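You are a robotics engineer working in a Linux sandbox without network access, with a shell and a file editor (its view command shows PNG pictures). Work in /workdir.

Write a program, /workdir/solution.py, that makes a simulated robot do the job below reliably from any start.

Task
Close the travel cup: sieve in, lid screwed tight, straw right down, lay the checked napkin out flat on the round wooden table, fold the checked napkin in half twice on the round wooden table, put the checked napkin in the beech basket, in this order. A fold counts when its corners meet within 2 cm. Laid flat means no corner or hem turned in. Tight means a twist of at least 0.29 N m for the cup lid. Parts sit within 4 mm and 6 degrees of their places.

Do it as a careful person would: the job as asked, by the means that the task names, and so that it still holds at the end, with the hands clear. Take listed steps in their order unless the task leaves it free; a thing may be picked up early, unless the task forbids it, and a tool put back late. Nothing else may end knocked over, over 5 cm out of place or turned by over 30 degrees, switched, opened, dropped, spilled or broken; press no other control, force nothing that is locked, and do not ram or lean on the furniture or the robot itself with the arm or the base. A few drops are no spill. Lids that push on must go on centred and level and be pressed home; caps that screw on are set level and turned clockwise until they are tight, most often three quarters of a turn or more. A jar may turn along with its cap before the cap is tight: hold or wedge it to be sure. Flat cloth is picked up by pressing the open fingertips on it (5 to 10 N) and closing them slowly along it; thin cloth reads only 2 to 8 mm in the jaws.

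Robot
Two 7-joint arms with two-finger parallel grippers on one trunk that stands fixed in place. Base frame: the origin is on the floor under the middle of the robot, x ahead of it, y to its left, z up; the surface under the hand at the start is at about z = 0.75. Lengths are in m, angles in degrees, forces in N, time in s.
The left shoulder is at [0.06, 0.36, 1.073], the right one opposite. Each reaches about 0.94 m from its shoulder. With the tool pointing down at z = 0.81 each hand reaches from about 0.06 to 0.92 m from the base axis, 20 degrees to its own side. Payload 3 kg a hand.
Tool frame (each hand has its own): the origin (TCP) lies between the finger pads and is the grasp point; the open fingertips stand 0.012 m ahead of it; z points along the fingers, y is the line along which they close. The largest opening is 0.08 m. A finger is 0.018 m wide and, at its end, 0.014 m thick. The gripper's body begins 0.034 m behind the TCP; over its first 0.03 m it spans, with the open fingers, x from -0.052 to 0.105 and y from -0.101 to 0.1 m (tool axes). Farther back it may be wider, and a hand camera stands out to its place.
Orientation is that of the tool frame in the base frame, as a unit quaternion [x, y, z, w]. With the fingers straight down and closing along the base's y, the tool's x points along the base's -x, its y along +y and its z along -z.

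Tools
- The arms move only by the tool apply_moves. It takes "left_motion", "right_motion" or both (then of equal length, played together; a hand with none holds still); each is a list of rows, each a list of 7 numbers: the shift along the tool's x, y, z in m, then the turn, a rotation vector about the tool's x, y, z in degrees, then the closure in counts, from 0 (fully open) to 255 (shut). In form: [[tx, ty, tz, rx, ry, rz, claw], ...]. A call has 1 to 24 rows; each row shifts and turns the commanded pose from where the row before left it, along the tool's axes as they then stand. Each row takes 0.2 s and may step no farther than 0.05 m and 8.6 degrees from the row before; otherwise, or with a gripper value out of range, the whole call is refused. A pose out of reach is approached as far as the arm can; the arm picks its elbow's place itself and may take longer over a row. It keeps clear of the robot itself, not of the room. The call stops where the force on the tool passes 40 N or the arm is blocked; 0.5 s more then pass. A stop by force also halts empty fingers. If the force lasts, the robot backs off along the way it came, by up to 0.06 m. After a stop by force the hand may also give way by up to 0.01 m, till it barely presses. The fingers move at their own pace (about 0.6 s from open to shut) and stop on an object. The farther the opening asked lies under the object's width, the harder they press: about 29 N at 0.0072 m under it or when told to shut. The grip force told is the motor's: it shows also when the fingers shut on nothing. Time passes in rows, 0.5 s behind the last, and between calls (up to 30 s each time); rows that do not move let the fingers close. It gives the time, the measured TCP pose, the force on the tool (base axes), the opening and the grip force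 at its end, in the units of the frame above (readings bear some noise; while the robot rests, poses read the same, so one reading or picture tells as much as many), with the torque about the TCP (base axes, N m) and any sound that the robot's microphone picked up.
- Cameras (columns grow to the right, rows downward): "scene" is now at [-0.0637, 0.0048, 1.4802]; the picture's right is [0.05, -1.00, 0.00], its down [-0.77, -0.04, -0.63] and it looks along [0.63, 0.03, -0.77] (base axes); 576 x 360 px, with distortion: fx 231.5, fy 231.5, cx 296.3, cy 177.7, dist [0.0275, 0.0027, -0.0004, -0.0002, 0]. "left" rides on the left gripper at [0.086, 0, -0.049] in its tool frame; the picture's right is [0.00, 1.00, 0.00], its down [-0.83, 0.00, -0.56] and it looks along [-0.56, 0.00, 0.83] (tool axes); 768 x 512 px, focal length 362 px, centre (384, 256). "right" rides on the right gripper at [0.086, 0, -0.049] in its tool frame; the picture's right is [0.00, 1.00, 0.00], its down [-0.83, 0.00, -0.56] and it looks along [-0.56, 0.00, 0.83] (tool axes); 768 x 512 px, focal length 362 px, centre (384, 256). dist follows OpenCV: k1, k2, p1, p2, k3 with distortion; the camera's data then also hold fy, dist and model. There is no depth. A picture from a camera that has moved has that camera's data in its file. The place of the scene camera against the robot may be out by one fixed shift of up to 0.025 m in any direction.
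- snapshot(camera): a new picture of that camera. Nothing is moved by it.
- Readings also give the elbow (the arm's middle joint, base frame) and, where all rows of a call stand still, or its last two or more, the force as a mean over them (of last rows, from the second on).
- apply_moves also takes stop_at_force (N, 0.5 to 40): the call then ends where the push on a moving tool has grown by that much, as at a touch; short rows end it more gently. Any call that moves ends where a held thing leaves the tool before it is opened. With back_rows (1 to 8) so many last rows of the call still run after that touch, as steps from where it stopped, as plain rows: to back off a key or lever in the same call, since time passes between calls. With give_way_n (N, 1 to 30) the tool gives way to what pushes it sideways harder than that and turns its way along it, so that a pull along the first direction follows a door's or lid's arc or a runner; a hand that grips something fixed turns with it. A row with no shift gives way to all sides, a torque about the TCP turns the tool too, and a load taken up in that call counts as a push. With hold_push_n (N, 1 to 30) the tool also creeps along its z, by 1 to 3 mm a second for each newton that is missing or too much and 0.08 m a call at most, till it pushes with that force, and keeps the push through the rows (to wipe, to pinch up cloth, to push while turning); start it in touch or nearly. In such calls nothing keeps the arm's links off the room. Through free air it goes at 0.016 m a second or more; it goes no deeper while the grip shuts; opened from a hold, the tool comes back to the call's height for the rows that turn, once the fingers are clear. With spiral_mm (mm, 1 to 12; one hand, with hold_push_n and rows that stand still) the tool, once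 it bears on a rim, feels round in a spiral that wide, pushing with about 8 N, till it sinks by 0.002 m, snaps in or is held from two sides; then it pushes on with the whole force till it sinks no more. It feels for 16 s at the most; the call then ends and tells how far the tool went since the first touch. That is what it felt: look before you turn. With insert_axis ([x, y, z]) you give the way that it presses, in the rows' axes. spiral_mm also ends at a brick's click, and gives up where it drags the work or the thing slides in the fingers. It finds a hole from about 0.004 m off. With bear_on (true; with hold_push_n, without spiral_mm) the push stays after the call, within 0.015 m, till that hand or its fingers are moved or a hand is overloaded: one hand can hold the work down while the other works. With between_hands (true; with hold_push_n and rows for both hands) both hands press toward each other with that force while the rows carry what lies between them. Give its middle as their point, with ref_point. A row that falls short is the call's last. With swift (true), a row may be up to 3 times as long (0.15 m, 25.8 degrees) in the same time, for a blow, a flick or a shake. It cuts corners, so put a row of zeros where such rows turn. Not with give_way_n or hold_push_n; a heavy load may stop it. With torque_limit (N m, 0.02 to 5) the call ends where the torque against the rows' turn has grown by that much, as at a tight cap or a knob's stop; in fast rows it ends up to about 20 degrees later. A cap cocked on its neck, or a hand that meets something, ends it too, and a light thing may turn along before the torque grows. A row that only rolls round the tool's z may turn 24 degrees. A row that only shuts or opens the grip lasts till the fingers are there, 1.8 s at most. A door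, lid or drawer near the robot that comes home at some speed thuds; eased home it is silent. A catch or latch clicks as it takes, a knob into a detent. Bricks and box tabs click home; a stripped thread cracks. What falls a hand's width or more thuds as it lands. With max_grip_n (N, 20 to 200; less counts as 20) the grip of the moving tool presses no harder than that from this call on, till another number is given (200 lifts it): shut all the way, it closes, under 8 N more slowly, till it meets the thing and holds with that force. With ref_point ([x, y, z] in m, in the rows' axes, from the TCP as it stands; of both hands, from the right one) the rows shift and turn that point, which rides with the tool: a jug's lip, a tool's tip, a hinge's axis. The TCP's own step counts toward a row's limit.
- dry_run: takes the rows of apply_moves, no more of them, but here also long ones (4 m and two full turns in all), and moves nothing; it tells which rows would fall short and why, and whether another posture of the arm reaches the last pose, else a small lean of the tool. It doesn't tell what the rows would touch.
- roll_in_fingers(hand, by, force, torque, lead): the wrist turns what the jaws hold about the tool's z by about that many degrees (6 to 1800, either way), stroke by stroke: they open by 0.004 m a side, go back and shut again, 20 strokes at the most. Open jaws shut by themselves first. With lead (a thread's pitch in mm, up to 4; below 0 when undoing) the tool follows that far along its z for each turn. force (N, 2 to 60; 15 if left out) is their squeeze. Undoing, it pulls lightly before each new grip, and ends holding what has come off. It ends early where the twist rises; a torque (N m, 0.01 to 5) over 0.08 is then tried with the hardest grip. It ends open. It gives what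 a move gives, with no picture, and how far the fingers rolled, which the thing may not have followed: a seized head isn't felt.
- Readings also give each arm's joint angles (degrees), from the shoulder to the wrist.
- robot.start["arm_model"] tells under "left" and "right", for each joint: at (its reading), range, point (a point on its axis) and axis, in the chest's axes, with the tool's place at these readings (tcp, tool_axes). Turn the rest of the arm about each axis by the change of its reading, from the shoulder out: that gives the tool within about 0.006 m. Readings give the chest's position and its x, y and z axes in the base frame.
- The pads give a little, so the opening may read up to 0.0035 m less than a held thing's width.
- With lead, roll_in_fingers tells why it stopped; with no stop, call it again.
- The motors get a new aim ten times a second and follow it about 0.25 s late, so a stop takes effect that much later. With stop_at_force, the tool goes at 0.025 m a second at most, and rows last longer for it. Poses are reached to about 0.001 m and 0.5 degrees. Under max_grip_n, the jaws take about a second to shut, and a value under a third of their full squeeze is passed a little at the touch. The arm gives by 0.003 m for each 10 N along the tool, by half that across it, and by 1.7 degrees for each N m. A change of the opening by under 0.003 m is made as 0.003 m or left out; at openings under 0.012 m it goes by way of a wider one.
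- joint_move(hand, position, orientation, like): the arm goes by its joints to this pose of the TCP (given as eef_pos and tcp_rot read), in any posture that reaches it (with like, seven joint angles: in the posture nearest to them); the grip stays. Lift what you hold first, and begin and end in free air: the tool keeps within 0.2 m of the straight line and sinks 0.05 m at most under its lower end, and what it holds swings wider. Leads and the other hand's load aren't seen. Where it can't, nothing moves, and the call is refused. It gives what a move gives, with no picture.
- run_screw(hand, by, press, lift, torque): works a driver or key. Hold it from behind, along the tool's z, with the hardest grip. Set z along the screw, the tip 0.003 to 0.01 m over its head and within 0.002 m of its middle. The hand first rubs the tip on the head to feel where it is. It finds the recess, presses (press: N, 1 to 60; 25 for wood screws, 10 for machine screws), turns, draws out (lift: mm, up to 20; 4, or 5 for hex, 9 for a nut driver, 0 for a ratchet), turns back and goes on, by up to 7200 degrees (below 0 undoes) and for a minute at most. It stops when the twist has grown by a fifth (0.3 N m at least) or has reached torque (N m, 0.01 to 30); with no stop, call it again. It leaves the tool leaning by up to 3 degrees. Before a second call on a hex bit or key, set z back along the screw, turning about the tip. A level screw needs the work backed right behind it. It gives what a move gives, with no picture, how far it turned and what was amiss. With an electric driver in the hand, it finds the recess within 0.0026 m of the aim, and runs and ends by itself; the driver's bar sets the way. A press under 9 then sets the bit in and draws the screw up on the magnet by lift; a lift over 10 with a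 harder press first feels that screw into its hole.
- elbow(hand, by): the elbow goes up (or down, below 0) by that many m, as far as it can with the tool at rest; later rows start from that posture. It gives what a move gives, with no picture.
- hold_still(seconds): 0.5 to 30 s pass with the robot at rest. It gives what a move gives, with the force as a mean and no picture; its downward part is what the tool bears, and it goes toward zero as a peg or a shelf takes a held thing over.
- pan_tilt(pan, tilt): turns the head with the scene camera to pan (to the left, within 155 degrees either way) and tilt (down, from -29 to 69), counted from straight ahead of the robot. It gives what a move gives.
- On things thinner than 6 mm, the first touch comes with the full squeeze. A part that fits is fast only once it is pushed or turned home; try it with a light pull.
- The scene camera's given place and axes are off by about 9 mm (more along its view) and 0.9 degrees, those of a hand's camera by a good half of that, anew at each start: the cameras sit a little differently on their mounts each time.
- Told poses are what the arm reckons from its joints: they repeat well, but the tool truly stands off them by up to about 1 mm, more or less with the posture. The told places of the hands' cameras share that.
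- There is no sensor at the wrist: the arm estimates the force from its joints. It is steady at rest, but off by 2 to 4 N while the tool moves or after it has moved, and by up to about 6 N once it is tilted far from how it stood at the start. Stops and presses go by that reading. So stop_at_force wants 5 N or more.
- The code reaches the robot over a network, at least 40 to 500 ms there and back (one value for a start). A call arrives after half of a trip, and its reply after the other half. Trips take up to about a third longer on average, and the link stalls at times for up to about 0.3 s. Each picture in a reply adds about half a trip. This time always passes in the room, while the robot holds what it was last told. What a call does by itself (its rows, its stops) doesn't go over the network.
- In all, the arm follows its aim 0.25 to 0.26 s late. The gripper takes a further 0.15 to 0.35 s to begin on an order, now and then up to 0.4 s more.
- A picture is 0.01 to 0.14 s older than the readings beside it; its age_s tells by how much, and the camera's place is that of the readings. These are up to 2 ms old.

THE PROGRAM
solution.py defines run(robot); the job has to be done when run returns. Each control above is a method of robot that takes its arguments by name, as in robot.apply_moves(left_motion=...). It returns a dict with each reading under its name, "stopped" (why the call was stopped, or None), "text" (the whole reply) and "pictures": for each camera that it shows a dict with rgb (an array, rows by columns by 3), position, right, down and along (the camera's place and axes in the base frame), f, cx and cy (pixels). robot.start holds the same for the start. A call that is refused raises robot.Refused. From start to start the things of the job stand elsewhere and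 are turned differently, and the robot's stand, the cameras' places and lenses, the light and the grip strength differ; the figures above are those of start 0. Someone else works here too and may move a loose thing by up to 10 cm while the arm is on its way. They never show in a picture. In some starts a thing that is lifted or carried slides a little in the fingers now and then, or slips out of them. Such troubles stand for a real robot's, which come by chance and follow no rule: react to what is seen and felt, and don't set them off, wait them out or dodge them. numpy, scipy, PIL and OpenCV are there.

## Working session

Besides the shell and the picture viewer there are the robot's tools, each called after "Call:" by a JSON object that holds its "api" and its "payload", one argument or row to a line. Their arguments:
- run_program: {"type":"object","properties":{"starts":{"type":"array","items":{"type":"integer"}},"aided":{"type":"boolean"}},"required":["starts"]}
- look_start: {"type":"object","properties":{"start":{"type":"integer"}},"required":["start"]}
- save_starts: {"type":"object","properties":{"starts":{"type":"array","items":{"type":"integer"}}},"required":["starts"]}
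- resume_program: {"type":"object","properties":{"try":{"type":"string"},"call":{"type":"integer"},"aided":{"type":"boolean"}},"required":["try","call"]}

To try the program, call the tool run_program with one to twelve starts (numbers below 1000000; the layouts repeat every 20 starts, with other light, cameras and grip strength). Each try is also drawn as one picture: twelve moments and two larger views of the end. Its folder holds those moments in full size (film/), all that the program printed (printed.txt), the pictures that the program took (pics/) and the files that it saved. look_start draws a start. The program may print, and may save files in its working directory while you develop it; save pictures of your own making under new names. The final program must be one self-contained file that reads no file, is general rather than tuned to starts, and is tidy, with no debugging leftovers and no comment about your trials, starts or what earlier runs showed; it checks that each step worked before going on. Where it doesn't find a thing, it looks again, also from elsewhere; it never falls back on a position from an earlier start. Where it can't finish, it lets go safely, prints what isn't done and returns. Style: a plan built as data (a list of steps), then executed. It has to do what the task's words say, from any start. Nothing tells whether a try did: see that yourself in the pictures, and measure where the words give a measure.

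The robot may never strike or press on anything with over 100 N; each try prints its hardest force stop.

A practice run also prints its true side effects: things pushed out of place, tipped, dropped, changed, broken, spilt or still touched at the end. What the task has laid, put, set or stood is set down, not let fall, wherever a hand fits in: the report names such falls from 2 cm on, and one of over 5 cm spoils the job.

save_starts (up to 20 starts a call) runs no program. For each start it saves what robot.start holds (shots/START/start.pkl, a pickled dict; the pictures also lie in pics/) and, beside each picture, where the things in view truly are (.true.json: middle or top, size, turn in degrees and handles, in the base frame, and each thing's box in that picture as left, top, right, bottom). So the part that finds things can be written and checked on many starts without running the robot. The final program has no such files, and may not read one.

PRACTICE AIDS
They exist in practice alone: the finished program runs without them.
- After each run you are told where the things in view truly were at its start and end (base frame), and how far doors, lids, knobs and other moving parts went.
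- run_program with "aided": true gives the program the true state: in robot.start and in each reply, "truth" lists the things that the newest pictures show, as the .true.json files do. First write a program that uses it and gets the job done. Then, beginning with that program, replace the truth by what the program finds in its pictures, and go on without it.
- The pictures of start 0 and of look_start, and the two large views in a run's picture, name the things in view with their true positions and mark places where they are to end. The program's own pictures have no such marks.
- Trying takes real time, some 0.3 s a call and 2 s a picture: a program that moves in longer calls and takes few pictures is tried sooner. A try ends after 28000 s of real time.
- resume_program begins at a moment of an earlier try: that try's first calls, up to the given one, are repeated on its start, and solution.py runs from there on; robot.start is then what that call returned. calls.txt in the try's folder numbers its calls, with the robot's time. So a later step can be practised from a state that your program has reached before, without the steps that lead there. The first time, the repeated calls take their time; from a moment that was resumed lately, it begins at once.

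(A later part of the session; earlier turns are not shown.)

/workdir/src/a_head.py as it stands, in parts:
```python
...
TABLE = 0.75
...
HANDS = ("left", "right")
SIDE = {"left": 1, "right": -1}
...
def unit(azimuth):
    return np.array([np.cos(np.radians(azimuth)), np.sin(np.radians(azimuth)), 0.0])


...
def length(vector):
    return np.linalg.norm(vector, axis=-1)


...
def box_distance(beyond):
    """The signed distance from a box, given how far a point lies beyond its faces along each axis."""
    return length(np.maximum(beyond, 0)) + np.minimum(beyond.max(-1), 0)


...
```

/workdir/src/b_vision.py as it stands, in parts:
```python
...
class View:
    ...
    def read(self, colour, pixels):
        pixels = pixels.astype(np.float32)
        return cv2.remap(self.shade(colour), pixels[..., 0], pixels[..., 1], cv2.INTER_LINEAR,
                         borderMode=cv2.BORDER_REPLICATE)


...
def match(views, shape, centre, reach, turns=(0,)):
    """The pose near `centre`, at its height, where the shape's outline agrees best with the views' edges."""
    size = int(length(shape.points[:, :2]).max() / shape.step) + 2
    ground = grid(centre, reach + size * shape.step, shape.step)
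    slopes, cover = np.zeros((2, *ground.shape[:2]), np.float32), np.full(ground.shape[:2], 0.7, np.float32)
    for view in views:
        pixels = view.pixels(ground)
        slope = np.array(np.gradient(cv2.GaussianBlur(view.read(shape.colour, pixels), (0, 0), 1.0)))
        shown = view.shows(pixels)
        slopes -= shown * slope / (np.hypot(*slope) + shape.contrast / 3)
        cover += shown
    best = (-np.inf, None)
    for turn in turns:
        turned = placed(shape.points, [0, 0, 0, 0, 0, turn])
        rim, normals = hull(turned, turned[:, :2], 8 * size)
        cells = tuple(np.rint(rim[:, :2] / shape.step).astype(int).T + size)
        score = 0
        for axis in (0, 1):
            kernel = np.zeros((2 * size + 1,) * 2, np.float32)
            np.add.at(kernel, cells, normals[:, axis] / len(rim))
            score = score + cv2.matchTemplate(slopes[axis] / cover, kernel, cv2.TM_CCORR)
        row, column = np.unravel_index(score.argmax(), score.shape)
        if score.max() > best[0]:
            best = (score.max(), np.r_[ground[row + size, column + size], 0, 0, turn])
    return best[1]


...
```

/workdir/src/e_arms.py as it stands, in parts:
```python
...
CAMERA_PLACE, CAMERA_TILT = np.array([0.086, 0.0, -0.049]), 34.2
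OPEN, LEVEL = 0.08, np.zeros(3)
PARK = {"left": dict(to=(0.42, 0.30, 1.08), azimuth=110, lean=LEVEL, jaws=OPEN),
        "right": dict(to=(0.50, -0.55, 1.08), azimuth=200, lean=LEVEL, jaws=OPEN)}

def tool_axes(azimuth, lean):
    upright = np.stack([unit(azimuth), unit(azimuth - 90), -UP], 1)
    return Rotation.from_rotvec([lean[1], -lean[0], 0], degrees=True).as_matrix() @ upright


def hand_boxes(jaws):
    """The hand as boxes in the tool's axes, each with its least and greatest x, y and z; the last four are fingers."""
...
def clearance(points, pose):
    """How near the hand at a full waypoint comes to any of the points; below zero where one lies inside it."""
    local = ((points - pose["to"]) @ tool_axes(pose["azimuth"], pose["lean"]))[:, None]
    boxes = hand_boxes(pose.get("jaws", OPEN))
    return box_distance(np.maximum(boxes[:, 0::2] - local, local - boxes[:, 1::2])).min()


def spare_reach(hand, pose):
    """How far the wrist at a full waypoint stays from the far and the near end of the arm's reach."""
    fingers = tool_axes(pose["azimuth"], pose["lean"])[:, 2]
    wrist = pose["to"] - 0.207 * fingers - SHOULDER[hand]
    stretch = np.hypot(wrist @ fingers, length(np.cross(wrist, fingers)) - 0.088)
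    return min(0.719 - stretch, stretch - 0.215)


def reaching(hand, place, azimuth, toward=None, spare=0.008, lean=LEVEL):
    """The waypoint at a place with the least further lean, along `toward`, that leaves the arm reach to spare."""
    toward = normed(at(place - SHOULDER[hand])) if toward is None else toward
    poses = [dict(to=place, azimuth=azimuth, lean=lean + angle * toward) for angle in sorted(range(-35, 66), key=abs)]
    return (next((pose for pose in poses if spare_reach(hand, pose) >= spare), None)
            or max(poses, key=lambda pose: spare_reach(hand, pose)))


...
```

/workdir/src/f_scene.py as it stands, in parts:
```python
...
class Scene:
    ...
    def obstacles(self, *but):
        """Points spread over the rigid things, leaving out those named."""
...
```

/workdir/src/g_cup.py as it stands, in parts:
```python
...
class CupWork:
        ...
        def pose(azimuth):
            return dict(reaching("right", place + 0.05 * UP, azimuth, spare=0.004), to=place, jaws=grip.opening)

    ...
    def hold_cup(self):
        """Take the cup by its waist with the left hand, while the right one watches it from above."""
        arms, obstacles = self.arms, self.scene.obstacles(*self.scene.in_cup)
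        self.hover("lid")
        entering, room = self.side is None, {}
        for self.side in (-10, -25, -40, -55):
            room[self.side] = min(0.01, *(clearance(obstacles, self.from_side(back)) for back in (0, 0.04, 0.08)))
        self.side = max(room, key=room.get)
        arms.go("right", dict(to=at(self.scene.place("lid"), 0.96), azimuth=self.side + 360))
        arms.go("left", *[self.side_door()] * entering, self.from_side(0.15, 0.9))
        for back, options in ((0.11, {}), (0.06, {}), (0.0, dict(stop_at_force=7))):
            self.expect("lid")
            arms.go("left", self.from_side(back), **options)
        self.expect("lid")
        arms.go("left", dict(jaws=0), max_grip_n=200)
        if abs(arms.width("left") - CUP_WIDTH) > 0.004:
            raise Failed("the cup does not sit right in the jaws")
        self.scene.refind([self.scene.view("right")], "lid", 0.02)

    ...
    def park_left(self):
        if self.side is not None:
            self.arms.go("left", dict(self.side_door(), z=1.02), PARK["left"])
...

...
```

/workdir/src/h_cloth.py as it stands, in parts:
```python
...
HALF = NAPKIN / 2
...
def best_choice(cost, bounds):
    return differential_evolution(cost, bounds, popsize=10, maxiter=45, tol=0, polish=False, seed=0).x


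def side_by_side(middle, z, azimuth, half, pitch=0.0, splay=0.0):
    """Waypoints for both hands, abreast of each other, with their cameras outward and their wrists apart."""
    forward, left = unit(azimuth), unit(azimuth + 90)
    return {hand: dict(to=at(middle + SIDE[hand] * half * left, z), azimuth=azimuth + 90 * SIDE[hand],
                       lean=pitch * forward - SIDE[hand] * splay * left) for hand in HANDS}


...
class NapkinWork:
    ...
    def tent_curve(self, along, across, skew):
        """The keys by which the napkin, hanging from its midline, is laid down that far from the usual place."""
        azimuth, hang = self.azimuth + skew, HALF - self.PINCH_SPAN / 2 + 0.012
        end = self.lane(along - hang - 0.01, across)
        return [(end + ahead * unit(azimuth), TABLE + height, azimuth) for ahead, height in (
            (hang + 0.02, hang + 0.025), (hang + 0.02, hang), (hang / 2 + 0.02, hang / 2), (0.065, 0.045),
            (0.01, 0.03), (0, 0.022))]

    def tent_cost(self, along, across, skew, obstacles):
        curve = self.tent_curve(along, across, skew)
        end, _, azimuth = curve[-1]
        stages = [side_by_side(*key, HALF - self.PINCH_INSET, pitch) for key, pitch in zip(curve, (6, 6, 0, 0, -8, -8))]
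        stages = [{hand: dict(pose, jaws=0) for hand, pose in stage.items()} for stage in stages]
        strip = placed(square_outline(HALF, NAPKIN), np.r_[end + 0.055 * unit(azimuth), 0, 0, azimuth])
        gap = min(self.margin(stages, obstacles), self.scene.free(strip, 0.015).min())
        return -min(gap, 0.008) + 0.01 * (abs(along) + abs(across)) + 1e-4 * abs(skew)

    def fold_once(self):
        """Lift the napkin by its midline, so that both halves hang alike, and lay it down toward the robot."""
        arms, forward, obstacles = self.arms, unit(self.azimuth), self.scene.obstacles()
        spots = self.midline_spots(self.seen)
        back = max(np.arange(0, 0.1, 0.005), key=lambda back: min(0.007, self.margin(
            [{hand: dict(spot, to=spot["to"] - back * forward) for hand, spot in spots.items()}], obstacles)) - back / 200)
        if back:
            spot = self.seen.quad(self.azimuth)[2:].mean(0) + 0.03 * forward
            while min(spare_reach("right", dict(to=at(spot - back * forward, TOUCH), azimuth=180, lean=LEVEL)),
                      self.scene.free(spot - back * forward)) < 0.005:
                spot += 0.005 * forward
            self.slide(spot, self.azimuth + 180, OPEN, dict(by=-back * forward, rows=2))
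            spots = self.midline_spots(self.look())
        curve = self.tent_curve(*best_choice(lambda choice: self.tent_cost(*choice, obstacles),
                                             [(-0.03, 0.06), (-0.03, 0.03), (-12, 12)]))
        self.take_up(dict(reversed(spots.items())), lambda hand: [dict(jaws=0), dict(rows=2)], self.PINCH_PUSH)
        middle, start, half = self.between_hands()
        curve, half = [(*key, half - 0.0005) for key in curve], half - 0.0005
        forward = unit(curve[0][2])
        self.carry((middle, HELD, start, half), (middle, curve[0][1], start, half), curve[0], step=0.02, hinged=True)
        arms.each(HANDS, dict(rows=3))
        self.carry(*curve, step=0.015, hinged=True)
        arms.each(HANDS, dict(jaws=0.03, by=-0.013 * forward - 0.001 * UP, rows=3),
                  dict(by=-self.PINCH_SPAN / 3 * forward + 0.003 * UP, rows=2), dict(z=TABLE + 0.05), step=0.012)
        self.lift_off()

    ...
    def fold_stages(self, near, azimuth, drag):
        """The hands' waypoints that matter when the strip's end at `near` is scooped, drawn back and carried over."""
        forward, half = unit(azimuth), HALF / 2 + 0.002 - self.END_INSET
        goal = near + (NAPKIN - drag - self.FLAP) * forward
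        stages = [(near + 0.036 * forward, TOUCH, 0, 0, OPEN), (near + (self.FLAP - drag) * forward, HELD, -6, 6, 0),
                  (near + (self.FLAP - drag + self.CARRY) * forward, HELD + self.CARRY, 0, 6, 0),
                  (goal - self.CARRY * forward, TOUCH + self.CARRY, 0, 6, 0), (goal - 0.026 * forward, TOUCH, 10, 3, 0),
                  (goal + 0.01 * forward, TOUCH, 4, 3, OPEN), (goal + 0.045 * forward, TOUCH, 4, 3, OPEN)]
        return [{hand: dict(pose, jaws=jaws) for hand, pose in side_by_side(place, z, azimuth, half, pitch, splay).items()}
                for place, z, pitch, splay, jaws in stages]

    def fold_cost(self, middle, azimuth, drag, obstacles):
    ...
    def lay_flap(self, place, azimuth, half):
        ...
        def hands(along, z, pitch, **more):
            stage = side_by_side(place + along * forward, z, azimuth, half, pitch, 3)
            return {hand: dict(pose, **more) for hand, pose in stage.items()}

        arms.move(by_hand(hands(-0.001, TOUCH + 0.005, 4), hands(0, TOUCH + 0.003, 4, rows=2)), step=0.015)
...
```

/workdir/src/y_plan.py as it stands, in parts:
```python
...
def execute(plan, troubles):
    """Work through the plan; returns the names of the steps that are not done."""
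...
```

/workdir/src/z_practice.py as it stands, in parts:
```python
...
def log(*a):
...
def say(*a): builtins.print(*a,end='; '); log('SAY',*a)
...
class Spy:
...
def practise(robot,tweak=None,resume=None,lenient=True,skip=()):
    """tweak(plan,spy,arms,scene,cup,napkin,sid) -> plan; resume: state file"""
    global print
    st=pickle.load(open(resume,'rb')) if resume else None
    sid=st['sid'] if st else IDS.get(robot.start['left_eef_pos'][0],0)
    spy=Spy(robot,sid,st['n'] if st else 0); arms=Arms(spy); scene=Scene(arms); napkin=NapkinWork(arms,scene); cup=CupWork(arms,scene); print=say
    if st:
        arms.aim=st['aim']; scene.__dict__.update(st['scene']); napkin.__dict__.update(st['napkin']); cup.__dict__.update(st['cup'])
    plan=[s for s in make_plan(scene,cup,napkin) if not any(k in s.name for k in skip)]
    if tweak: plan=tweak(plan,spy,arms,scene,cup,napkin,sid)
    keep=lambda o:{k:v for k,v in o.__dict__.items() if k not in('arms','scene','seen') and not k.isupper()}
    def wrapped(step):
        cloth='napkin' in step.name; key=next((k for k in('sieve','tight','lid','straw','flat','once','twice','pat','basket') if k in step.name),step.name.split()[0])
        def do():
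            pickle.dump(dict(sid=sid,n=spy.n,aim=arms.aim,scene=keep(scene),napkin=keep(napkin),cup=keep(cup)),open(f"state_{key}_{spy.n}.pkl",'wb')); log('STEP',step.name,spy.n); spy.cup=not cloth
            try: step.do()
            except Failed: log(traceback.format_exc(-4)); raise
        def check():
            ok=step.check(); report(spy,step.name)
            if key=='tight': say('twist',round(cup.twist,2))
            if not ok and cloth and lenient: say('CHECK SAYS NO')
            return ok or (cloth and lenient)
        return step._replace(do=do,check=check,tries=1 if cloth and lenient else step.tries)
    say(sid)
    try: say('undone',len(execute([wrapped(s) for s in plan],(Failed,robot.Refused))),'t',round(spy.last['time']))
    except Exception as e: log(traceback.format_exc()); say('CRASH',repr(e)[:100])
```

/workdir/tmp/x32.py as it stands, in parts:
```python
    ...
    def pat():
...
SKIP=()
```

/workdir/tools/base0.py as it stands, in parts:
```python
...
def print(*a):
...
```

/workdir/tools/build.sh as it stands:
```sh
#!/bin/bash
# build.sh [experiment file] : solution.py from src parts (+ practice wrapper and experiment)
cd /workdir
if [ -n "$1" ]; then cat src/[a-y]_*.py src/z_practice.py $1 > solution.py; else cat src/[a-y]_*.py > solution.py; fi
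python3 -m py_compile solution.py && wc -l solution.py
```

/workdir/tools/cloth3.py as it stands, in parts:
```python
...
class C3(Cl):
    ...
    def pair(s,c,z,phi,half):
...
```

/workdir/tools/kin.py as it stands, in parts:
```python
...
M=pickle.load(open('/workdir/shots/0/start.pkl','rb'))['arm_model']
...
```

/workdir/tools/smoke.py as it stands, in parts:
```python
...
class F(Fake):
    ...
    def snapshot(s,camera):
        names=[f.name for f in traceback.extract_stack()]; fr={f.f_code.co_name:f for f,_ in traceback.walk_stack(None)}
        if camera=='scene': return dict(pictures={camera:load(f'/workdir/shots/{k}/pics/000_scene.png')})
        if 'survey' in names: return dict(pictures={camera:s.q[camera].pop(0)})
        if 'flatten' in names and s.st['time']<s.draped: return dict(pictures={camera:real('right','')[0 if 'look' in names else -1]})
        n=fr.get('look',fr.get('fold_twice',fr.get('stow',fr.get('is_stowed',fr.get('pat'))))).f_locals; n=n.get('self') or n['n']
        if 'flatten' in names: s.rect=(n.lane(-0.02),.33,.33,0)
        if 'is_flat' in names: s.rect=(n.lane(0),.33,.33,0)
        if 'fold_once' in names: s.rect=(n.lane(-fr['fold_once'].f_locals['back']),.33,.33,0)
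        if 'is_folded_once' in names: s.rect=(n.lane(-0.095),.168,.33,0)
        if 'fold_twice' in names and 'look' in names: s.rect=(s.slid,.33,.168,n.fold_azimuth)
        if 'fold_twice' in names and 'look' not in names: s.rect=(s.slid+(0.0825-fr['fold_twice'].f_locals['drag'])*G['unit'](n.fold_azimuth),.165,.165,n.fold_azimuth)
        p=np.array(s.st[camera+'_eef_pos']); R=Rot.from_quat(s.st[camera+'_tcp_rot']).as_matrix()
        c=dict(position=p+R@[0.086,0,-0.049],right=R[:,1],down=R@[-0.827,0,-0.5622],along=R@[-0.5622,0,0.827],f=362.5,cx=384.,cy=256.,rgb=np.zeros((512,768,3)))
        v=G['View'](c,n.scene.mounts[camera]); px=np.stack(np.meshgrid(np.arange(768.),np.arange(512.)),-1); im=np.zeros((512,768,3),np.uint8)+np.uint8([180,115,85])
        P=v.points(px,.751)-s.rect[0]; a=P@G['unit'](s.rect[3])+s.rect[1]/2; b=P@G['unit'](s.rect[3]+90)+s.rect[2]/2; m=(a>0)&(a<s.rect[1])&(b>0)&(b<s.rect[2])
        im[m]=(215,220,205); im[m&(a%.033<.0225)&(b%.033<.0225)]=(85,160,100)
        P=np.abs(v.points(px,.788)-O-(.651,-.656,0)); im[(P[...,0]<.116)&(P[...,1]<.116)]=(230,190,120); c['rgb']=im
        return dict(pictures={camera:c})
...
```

```bash
cd /workdir && python3 - <<'E'
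def sub(f,a,b,n=1):
    s=open(f).read(); assert s.count(a)>=1,(f,a); open(f,'w').write(s.replace(a,b,n))
f='src/e_arms.py'
sub(f,"return Rotation.from_rotvec([lean[1], -lean[0], 0], degrees=True).as_matrix() @ upright","return cv2.Rodrigues(np.radians([lean[1], -lean[0], 0.0]))[0] @ upright")
sub(f,'''    """How near the hand at a full waypoint comes to any of the points; below zero where one lies inside it."""
    local = ((points - pose["to"]) @ tool_axes(pose["azimuth"], pose["lean"]))[:, None]
    boxes = hand_boxes(pose.get("jaws", OPEN))
    return box_distance(np.maximum(boxes[:, 0::2] - local, local - boxes[:, 1::2])).min()
''','''    """How near the hand at a full waypoint comes to any of the points, up to 3 cm; below zero inside it."""
    local = (points - pose["to"]) @ tool_axes(pose["azimuth"], pose["lean"])
    local = local[((local > (-0.085, -0.135, -0.33)) & (local < (0.14, 0.135, 0.045))).all(1), None]
    boxes = hand_boxes(pose.get("jaws", OPEN))
    return box_distance(np.maximum(boxes[:, 0::2] - local, local - boxes[:, 1::2])).min(initial=0.03)
''')
sub(f,'''    stretch = np.hypot(wrist @ fingers, length(np.cross(wrist, fingers)) - 0.088)
''','''    along = wrist @ fingers
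    stretch = np.hypot(along, np.sqrt(max(wrist @ wrist - along ** 2, 0)) - 0.088)
''')
f='src/h_cloth.py'
sub(f,'''        return [(end + ahead * unit(azimuth), TABLE + height, azimuth) for ahead, height in (
            (hang + 0.02, hang + 0.025), (hang + 0.02, hang), (hang / 2 + 0.02, hang / 2), (0.065, 0.045),
            (0.01, 0.03), (0, 0.022))]
''','''        slope = [(height + 0.02, height) for height in np.linspace(hang, 0.045, 6)]
        return [(end + ahead * unit(azimuth), TABLE + height, azimuth)
                for ahead, height in [(hang + 0.02, hang + 0.025), *slope, (0.01, 0.03), (0, 0.022)]]
''')
sub(f,'''        stages = [side_by_side(*key, HALF - self.PINCH_INSET, pitch) for key, pitch in zip(curve, (6, 6, 0, 0, -8, -8))]
        stages = [{hand: dict(pose, jaws=0) for hand, pose in stage.items()} for stage in stages]
''','''        stages = [side_by_side(*key, HALF - self.PINCH_INSET, pitch, jaws=0)
                  for key, pitch in zip(curve, np.linspace(8, -8, len(curve)))]
''')
sub(f,'def side_by_side(middle, z, azimuth, half, pitch=0.0, splay=0.0):','def side_by_side(middle, z, azimuth, half, pitch=0.0, splay=0.0, **more):')
sub(f,'lean=pitch * forward - SIDE[hand] * splay * left) for hand in HANDS}','lean=pitch * forward - SIDE[hand] * splay * left, **more) for hand in HANDS}')
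sub(f,'''        return [{hand: dict(pose, jaws=jaws) for hand, pose in side_by_side(place, z, azimuth, half, pitch, splay).items()}
                for place, z, pitch, splay, jaws in stages]
''','''        return [side_by_side(place, z, azimuth, half, pitch, splay, jaws=jaws) for place, z, pitch, splay, jaws in stages]
''')
sub(f,'''            stage = side_by_side(place + along * forward, z, azimuth, half, pitch, 3)
            return {hand: dict(pose, **more) for hand, pose in stage.items()}
''','''            return side_by_side(place + along * forward, z, azimuth, half, pitch, 3, **more)
''')
sub(f,"popsize=10, maxiter=45, tol=0,","popsize=8, maxiter=40, tol=0, atol=3e-5,")
sub('tools/smoke_cup.py','traceback.walk_stack(None)','traceback.walk_stack(sys._getframe())')
E
tools/build.sh tmp/x32.py && python3 tools/smoke_cup.py 1 v 2>&1 | cut -c1-120 | sed -n '10,200p' | grep -v screw_lid | head -70; python3 tools/smoke_cup.py 10 | head -20;  python3 tools/smoke_cup.py 5 | head -20; for k in 10 5 15; do echo "== $k"; (python3 tools/smoke.py $k) 2>&1 | cut -c1-200 | grep -v '^$' | awk '!/NEAR/ || /\(-?0\.00?[0-9]*,/ && !/\(0\.01/' | head -20; done
```

```text
1611 solution.py
r [611,-141,892] f [-0. -0. -1.] az -40 w 0.045 ['seat', 'execute', '<module>']
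r [611,-141,892] f [-0. -0. -1.] az -40 w 0.07 ['go', 'release', 'seat']
r [611,-141,970] f [-0. -0. -1.] az -40 w 0.07 ['go', 'release', 'seat']
r [611,-54,960] f [-0. -0. -1.] az -50 w 0.08 ['go', 'travel', 'view_from']
r [611,-54,809] f [-0. -0. -1.] az -50 w 0.08 ['go', 'travel', 'pick']
r [611,-54,779] f [-0. -0. -1.] az -50 w 0.08 ['go', 'pick', 'seat']
r [611,-54,779] f [-0. -0. -1.] az -50 w 0.06 ['go', 'pick', 'seat']
r [611,-54,824] f [-0. -0. -1.] az -50 w 0.06 ['go', 'carry', 'pick']
r [572,-95,1000] f [-0. -0. -1.] az -50 w 0.06 ['go', 'carry', 'seat']
r [611,-141,927] f [-0. -0. -1.] az -50 w 0.06 ['go', 'carry', 'seat']
r [611,-141,891] f [-0. -0. -1.] az -50 w 0.06 ['seat', 'execute', '<module>']
r [611,-141,891] f [-0. -0. -1.] az -50 w 0.08 ['go', 'release', 'seat']
r [611,-141,970] f [-0. -0. -1.] az -50 w 0.08 ['go', 'release', 'seat']
r [611,-141,960] f [-0. -0. -1.] az -25 w 0.08 ['go', 'travel', 'view_from']
  left ik 0.0 [ 36   5   5 140 -85  67 -40] elbow [0.14 0.29 1.38]
  left ik 0.0 [  50   22   -8  143 -162   75   -2] elbow [0.19 0.22 1.34]
  left ik 0.0 [  49   39   -8  131 -162   79    1] elbow [0.24 0.17 1.27]
  left ik 0.0 [  51   43  -12  121 -162   72    3] elbow [0.25 0.16 1.25]
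  left ik 0.0 [  51   49  -15  108 -162   64    4] elbow [0.26 0.15 1.22]
  left ik 0.0 [  51   49  -15  108 -162   64    4] elbow [0.26 0.15 1.22]
r [611,-141,890] f [-0. -0. -1.] az -55 w 0.06 ['execute', '<module>']
r [611,-141,890] f [-0. -0. -1.] az -55 w 0.06 ['execute', '<module>']
r [611,-141,889] f [-0. -0. -1.] az -55 w 0.06 ['execute', '<module>']
r [611,-141,888] f [-0. -0. -1.] az -55 w 0.06 ['execute', '<module>']
r [611,-141,888] f [-0. -0. -1.] az -55 w 0.06 ['execute', '<module>']
  left ik 0.0 [  51   49  -15  108 -162   64    4] elbow [0.26 0.15 1.22]
  left ik 0.0 [  55   42  -15  125 -160   74    5] elbow [0.23 0.15 1.25]
  left ik 0.0 [  57   17  -16  143 -162   69   -2] elbow [0.17 0.23 1.35]
r [702,-61,984] f [ 0.06  0.03 -1.  ] az -90 w 0.04 ['go', 'travel', 'view_from']
r [711,-56,969] f [ 0.06  0.03 -1.  ] az -90 w 0.04 ['go', 'travel', 'pick']
r [711,-56,925] f [ 0.06  0.03 -1.  ] az -90 w 0.04 ['go', 'pick', 'insert_straw']
r [711,-56,925] f [ 0.06  0.03 -1.  ] az -90 w 0.007 ['go', 'pick', 'insert_straw']
r [711,-56,970] f [ 0.06  0.03 -1.  ] az -90 w 0.007 ['go', 'carry', 'pick']
r [664,-96,1098] f [ 0.06  0.03 -1.  ] az -90 w 0.007 ['go', 'carry', 'insert_straw']
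l [484,-82,935] f [ 0.91 -0.42 -0.  ] az -101 w 0.08 ['aim_straw', 'insert_straw', 'execute']
  left ik 0.0 [  57   17  -16  143 -162   69   -2] elbow [0.17 0.23 1.35]
r [611,-141,1098] f [ 0.06  0.03 -1.  ] az -90 w 0.007 ['aim_straw', 'insert_straw', 'execute']
r [609,-141,1098] f [ 0.06  0.03 -1.  ] az -90 w 0.007 ['go', 'carry', 'aim_straw']
r [609,-141,1062] f [ 0.06  0.03 -1.  ] az -90 w 0.007 ['insert_straw', 'execute', '<module>']
r [609,-141,929] f [ 0.06  0.03 -1.  ] az -90 w 0.007 ['insert_straw', 'execute', '<module>']
r [609,-141,929] f [ 0.06  0.03 -1.  ] az -90 w 0.04 ['go', 'release', 'insert_straw']
r [609,-141,989] f [ 0.06  0.03 -1.  ] az -90 w 0.04 ['go', 'release', 'insert_straw']
l [472,104,1013] f [ 0.56  0.81 -0.18] az 47 w 0.08 ['go', 'park_left', 'is_straw_down']
  left ik 0.0 [ 55   7 -13 136 -77  85 -39] elbow [0.14 0.27 1.38]
l [370,200,1080] f [-0. -0. -1.] az 110 w 0.08 ['go', 'park_left', 'is_straw_down']
  left ik 0.0 [ 52 -42 -38 148 -26  70 -38] elbow [-0.    0.52  1.35]
[] 128.7 1.7724275588989258
  left ik 0.0 [ 19 -34  -9 149  -5  64 -56] elbow [-0.04  0.41  1.38]
  left ik 0.0 [ 38 -10  21 157 -69  74 -36] elbow [0.06 0.32 1.4 ]
  left ik 0.0 [  44   14   17  161 -145   88   -7] elbow [0.15 0.24 1.36]
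  left ik 0.0 [  44   34   12  149 -151   95   -5] elbow [0.22 0.18 1.29]
  left ik 0.0 [  43   35    9  142 -155   90   -6] elbow [0.23 0.18 1.28]
  left ik 0.0 [  41   38    7  132 -158   83   -8] elbow [0.25 0.18 1.27]
  left ik 0.0 [  41   38    7  132 -158   83   -8] elbow [0.25 0.18 1.27]
  left ik 0.0 [  41   38    7  132 -158   83   -8] elbow [0.25 0.18 1.27]
  left ik 0.0 [  43   35   10  145 -154   92   -5] elbow [0.23 0.18 1.29]
  left ik 0.0 [  46    6   14  161 -145   80   -9] elbow [0.13 0.26 1.38]
  left ik 0.0 [  46    6   14  161 -145   80   -9] elbow [0.13 0.26 1.38]
  left ik 0.0 [ 48  -7  12 152 -63  93 -33] elbow [0.08 0.32 1.4 ]
  left ik 0.0 [ 42 -38 -29 149 -19  67 -44] elbow [-0.02  0.48  1.37]
[] 128.7 1.1149590015411377
  left ik 0.0 [ 20 -34 -10 149  -6  64 -55] elbow [-0.04  0.41  1.38]
  left ik 0.0 [ 53  20   1 119 -73  77 -45] elbow [0.17 0.21 1.34]
  left ik 0.0 [  55   32   -1  122 -149   67  -12] elbow [0.2  0.17 1.3 ]
  left ik 0.0 [  53   47   -2  109 -151   69  -10] elbow [0.24 0.13 1.23]
  left ik 0.0 [  51   52   -2   99 -152   63  -11] elbow [0.25 0.13 1.2 ]
  left ik 0.0 [  48   60   -2   83 -153   55  -14] elbow [0.27 0.13 1.16]
  left ik 0.0 [  48   60   -2   83 -153   55  -14] elbow [0.27 0.13 1.16]
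  left ik 0.0 [  48   60   -2   83 -153   55  -14] elbow [0.27 0.13 1.16]
  left ik 0.0 [  52   50   -2  103 -152   66  -11] elbow [0.25 0.13 1.21]
  left ik 0.0 [  54   28   -1  122 -149   64  -14] elbow [0.19 0.18 1.31]
  left ik 0.0 [  54   28   -1  122 -149   64  -14] elbow [0.19 0.18 1.31]
  left ik 0.0 [ 49  23   6 113 -70  98 -43] elbow [0.18 0.2  1.33]
  left ik 0.0 [ 41 -38 -29 149 -19  67 -44] elbow [-0.02  0.48  1.37]
[] 128.7 1.2474439144134521
== 10
10; undone 0 t 272; 
robot time 272 cpu 19
NEAR r:land<take_up<fold_once (0.0087, '[484,-521,777]')
NEAR l:carry<fold_once (0.0057, '[586,-211,910]')
NEAR l:fold_once (0.0098, '[586,-211,922]')
NEAR r:carry<fold_once (0.0095, '[419,-520,772]')
NEAR r:stow (0.0098, '[713,-717,785]')
== 5
5; undone 0 t 277; 
robot time 277 cpu 22
NEAR r:land<take_up<fold_once (0.0092, '[487,-520,777]')
NEAR l:carry<fold_once (0.0004, '[513,-204,856]')
NEAR l:lay_flap<fold_twice (0.0057, '[514,-213,773]')
== 15
15; undone 0 t 278; 
robot time 278 cpu 24
NEAR r:land<take_up<fold_once (0.0071, '[489,-520,777]')
NEAR l:carry<fold_once (0.001, '[514,-206,856]')
NEAR l:lay_flap<fold_twice (0.0081, '[518,-213,777]')
```

```bash
cd /workdir && python3 - <<'E'
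def sub(f,a,b,n=1):
    s=open(f).read(); assert s.count(a)>=1,(f,a); open(f,'w').write(s.replace(a,b,n))
f='src/e_arms.py'
sub(f,'''    poses = [dict(to=place, azimuth=azimuth, lean=lean + angle * toward) for angle in sorted(range(-35, 66), key=abs)]
    return (next((pose for pose in poses if spare_reach(hand, pose) >= spare), None)
            or max(poses, key=lambda pose: spare_reach(hand, pose)))
''','''    best = (-np.inf, None)
    for angle in LEANS:
        pose = dict(to=place, azimuth=azimuth, lean=lean + angle * toward)
        best = max(best, (spare_reach(hand, pose), pose), key=lambda pair: pair[0])
        if best[0] >= spare:
            break
    return best[1]
''')
sub(f,"OPEN, LEVEL = 0.08, np.zeros(3)\n","OPEN, LEVEL = 0.08, np.zeros(3)\nLEANS = sorted(range(-35, 66), key=abs)\n")
f='src/h_cloth.py'
sub(f,'''        stages = [side_by_side(*key, HALF - self.PINCH_INSET, pitch, jaws=0)
                  for key, pitch in zip(curve, np.linspace(8, -8, len(curve)))]
''','''        stages = [{hand: dict(reaching(hand, pose["to"], pose["azimuth"], unit(azimuth)), jaws=0)
                   for hand, pose in side_by_side(*key, HALF - self.PINCH_INSET).items()} for key in curve]
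        pitches = np.array([pose["lean"] @ unit(azimuth) for stage in stages for pose in stage.values()])
''')
sub(f,"return -min(gap, 0.008) + 0.01 * (abs(along) + abs(across)) + 1e-4 * abs(skew)","""return (-min(gap, 0.008) + 0.01 * (abs(along) + abs(across))
                + 1e-4 * (abs(skew) + 0.5 * pitches.max() - 2 * min(pitches.min() + 8, 0)))""")
sub('src/g_cup.py','self.scene.obstacles(*self.scene.in_cup)','self.scene.obstacles("tray", *self.scene.in_cup)')
E
tools/build.sh tmp/x32.py; python3 -c "
import sys; sys.path.insert(0,'tools'); import kin; print(kin.M['left']['range'])"; for k in 1 10 15; do python3 tools/smoke_cup.py $k | sed -n '3p;6p;10p;$p'; done; sed -i 's/^        curve, half = \[(\*key, half - 0.0005) for key in curve\], half - 0.0005/&/' src/h_cloth.py;  for k in 10 5 15; do echo "== $k"; (python3 tools/smoke.py $k) 2>&1 | cut -c1-200 | grep -v '^$' | awk '!/NEAR/ || /\(-?0\.00?[0-9]*,/ && !/\(0\.01/' | head -20; grep "carry\|fold_once" tmp/dry/log.txt | sed -n '/take_up/,$p' | tail -6 | cut -c1-150; done
```

```text
1618 solution.py
[[-164.0, 164.0], [-99.0, 99.0], [-164.0, 164.0], [6.0, 174.0], [-164.0, 164.0], [-33.0, 179.0], [-209.0, 119.0]]
  left ik 0.0 [  47   25    5  137 -138   78  -14] elbow [0.2  0.2  1.32]
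  left ik 0.0 [  41   49    0  106 -147   69  -13] elbow [0.28 0.17 1.22]
  left ik 0.0 [  46   20    4  137 -138   74  -16] elbow [0.18 0.22 1.34]
[] 127.7 1.0480332374572754
  left ik 0.0 [  53   20   19  150 -120   90  -13] elbow [0.15 0.2  1.34]
  left ik 0.0 [  47   40    7  128 -137   84  -11] elbow [0.23 0.16 1.26]
  left ik 0.0 [  54   13   16  151 -120   85  -16] elbow [0.13 0.23 1.36]
[] 127.7 1.0089945793151855
  left ik 0.0 [  58   36   -5  115 -131   68  -19] elbow [0.2  0.15 1.28]
  left ik 0.0 [  48   63   -6   78 -136   56  -22] elbow [0.28 0.13 1.14]
  left ik 0.0 [  57   33   -5  115 -132   65  -22] elbow [0.2  0.16 1.3 ]
[] 127.7 1.1314048767089844
== 10
10; undone 0 t 272; 
robot time 272 cpu 23
NEAR r:land<take_up<fold_once (0.0087, '[484,-521,777]')
NEAR l:carry<fold_once (0.0077, '[543,-212,856]')
NEAR r:carry<fold_once (0.0094, '[419,-521,772]')
NEAR r:stow (0.0098, '[713,-717,785]')
#90 t148 take_up<fold_once l[486,-211,782] F[0,0,0] T0.0 w0.002 g0 r[484,-521,782] F[0,0,0] T0.0 w0.002 g0  
#91 t151 fold_once l[583,-211,922] F[0,0,0] T0.0 w0.002 g0 r[586,-520,922] F[0,0,0] T0.0 w0.002 g0  
#92 t152 fold_once l[583,-211,922] F[0,0,0] T0.0 w0.002 g0 r[586,-520,922] F[0,0,0] T0.0 w0.002 g0  
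#93 t156 fold_once l[416,-212,772] F[0,0,0] T0.0 w0.002 g0 r[419,-521,772] F[0,0,0] T0.0 w0.002 g0  
#94 t158 fold_once l[383,-213,800] F[0,0,0] T0.0 w0.03011764705882353 g0 r[386,-522,800] F[0,0,0] T0.0 w0.03011764705882353 g0  
#95 t160 lift_off<fold_once l[363,-178,940] F[0,0,0] T0.0 w0.03011764705882353 g0 r[366,-556,940] F[0,0,0] T0.0 w0.03011764705882353 g0  
== 5
5; undone 0 t 277; 
robot time 277 cpu 22
NEAR r:land<take_up<fold_once (0.0092, '[487,-520,777]')
NEAR l:lay_flap<fold_twice (0.0057, '[514,-213,773]')
#90 t150 take_up<fold_once l[487,-211,782] F[0,0,0] T0.0 w0.002 g0 r[487,-520,782] F[0,0,0] T0.0 w0.002 g0  
#91 t153 fold_once l[559,-213,922] F[0,0,0] T0.0 w0.002 g0 r[559,-521,922] F[0,0,0] T0.0 w0.002 g0  
#92 t154 fold_once l[559,-213,922] F[0,0,0] T0.0 w0.002 g0 r[559,-521,922] F[0,0,0] T0.0 w0.002 g0  
#93 t158 fold_once l[392,-213,772] F[0,0,0] T0.0 w0.002 g0 r[392,-521,772] F[0,0,0] T0.0 w0.002 g0  
#94 t160 fold_once l[359,-213,800] F[0,0,0] T0.0 w0.03011764705882353 g0 r[359,-521,800] F[0,0,0] T0.0 w0.03011764705882353 g0  
#95 t162 lift_off<fold_once l[339,-178,940] F[0,0,0] T0.0 w0.03011764705882353 g0 r[339,-556,940] F[0,0,0] T0.0 w0.03011764705882353 g0  
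== 15
15; undone 0 t 278; 
robot time 278 cpu 24
NEAR r:land<take_up<fold_once (0.0071, '[489,-520,777]')
NEAR l:carry<fold_once (0.0088, '[520,-212,856]')
NEAR l:lay_flap<fold_twice (0.0081, '[518,-213,777]')
#90 t151 take_up<fold_once l[489,-210,782] F[0,0,0] T0.0 w0.002 g0 r[489,-520,782] F[0,0,0] T0.0 w0.002 g0  
#91 t154 fold_once l[561,-212,922] F[0,0,0] T0.0 w0.002 g0 r[561,-520,922] F[0,0,0] T0.0 w0.002 g0  
#92 t155 fold_once l[561,-212,922] F[0,0,0] T0.0 w0.002 g0 r[561,-520,922] F[0,0,0] T0.0 w0.002 g0  
#93 t158 fold_once l[394,-211,772] F[0,0,0] T0.0 w0.002 g0 r[394,-520,772] F[0,0,0] T0.0 w0.002 g0  
#94 t161 fold_once l[361,-211,800] F[0,0,0] T0.0 w0.03011764705882353 g0 r[361,-520,800] F[0,0,0] T0.0 w0.03011764705882353 g0  
#95 t162 lift_off<fold_once l[341,-177,940] F[0,0,0] T0.0 w0.03011764705882353 g0 r[341,-555,940] F[0,0,0] T0.0 w0.03011764705882353 g0  
```

```bash
cd /workdir && python3 - <<'E'
f='src/z_practice.py'; s=open(f).read()
s=s.replace("""    try: say('undone',len(execute([wrapped(s) for s in plan],(Failed,robot.Refused))),'t',round(spy.last['time']))
    except Exception as e: log(traceback.format_exc()); say('CRASH',repr(e)[:100])
""","""    for part in ([[s for s in plan if ('napkin' in s.name)==c] for c in(False,True)] if lenient else [plan]):
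        try: say('undone',len(execute([wrapped(s) for s in part],(Failed,robot.Refused))),'t',round(spy.last['time'])); cup.park_left()
        except Exception as e: log(traceback.format_exc()); say('CRASH',repr(e)[:100])
""").replace("tries=1 if cloth and lenient else step.tries","tries=(1 if cloth else 3) if lenient else step.tries")
open(f,'w').write(s)
E
tools/build.sh tmp/x32.py; python3 tools/smoke.py 2 | head -3
```

```text
1619 solution.py
2; undone 0 t 47; undone 0 t 272; 
robot time 272 cpu 22
NEAR r:land<take_up<scoop<take_corner<flatten (0.0116, '[475,-504,766]')
```

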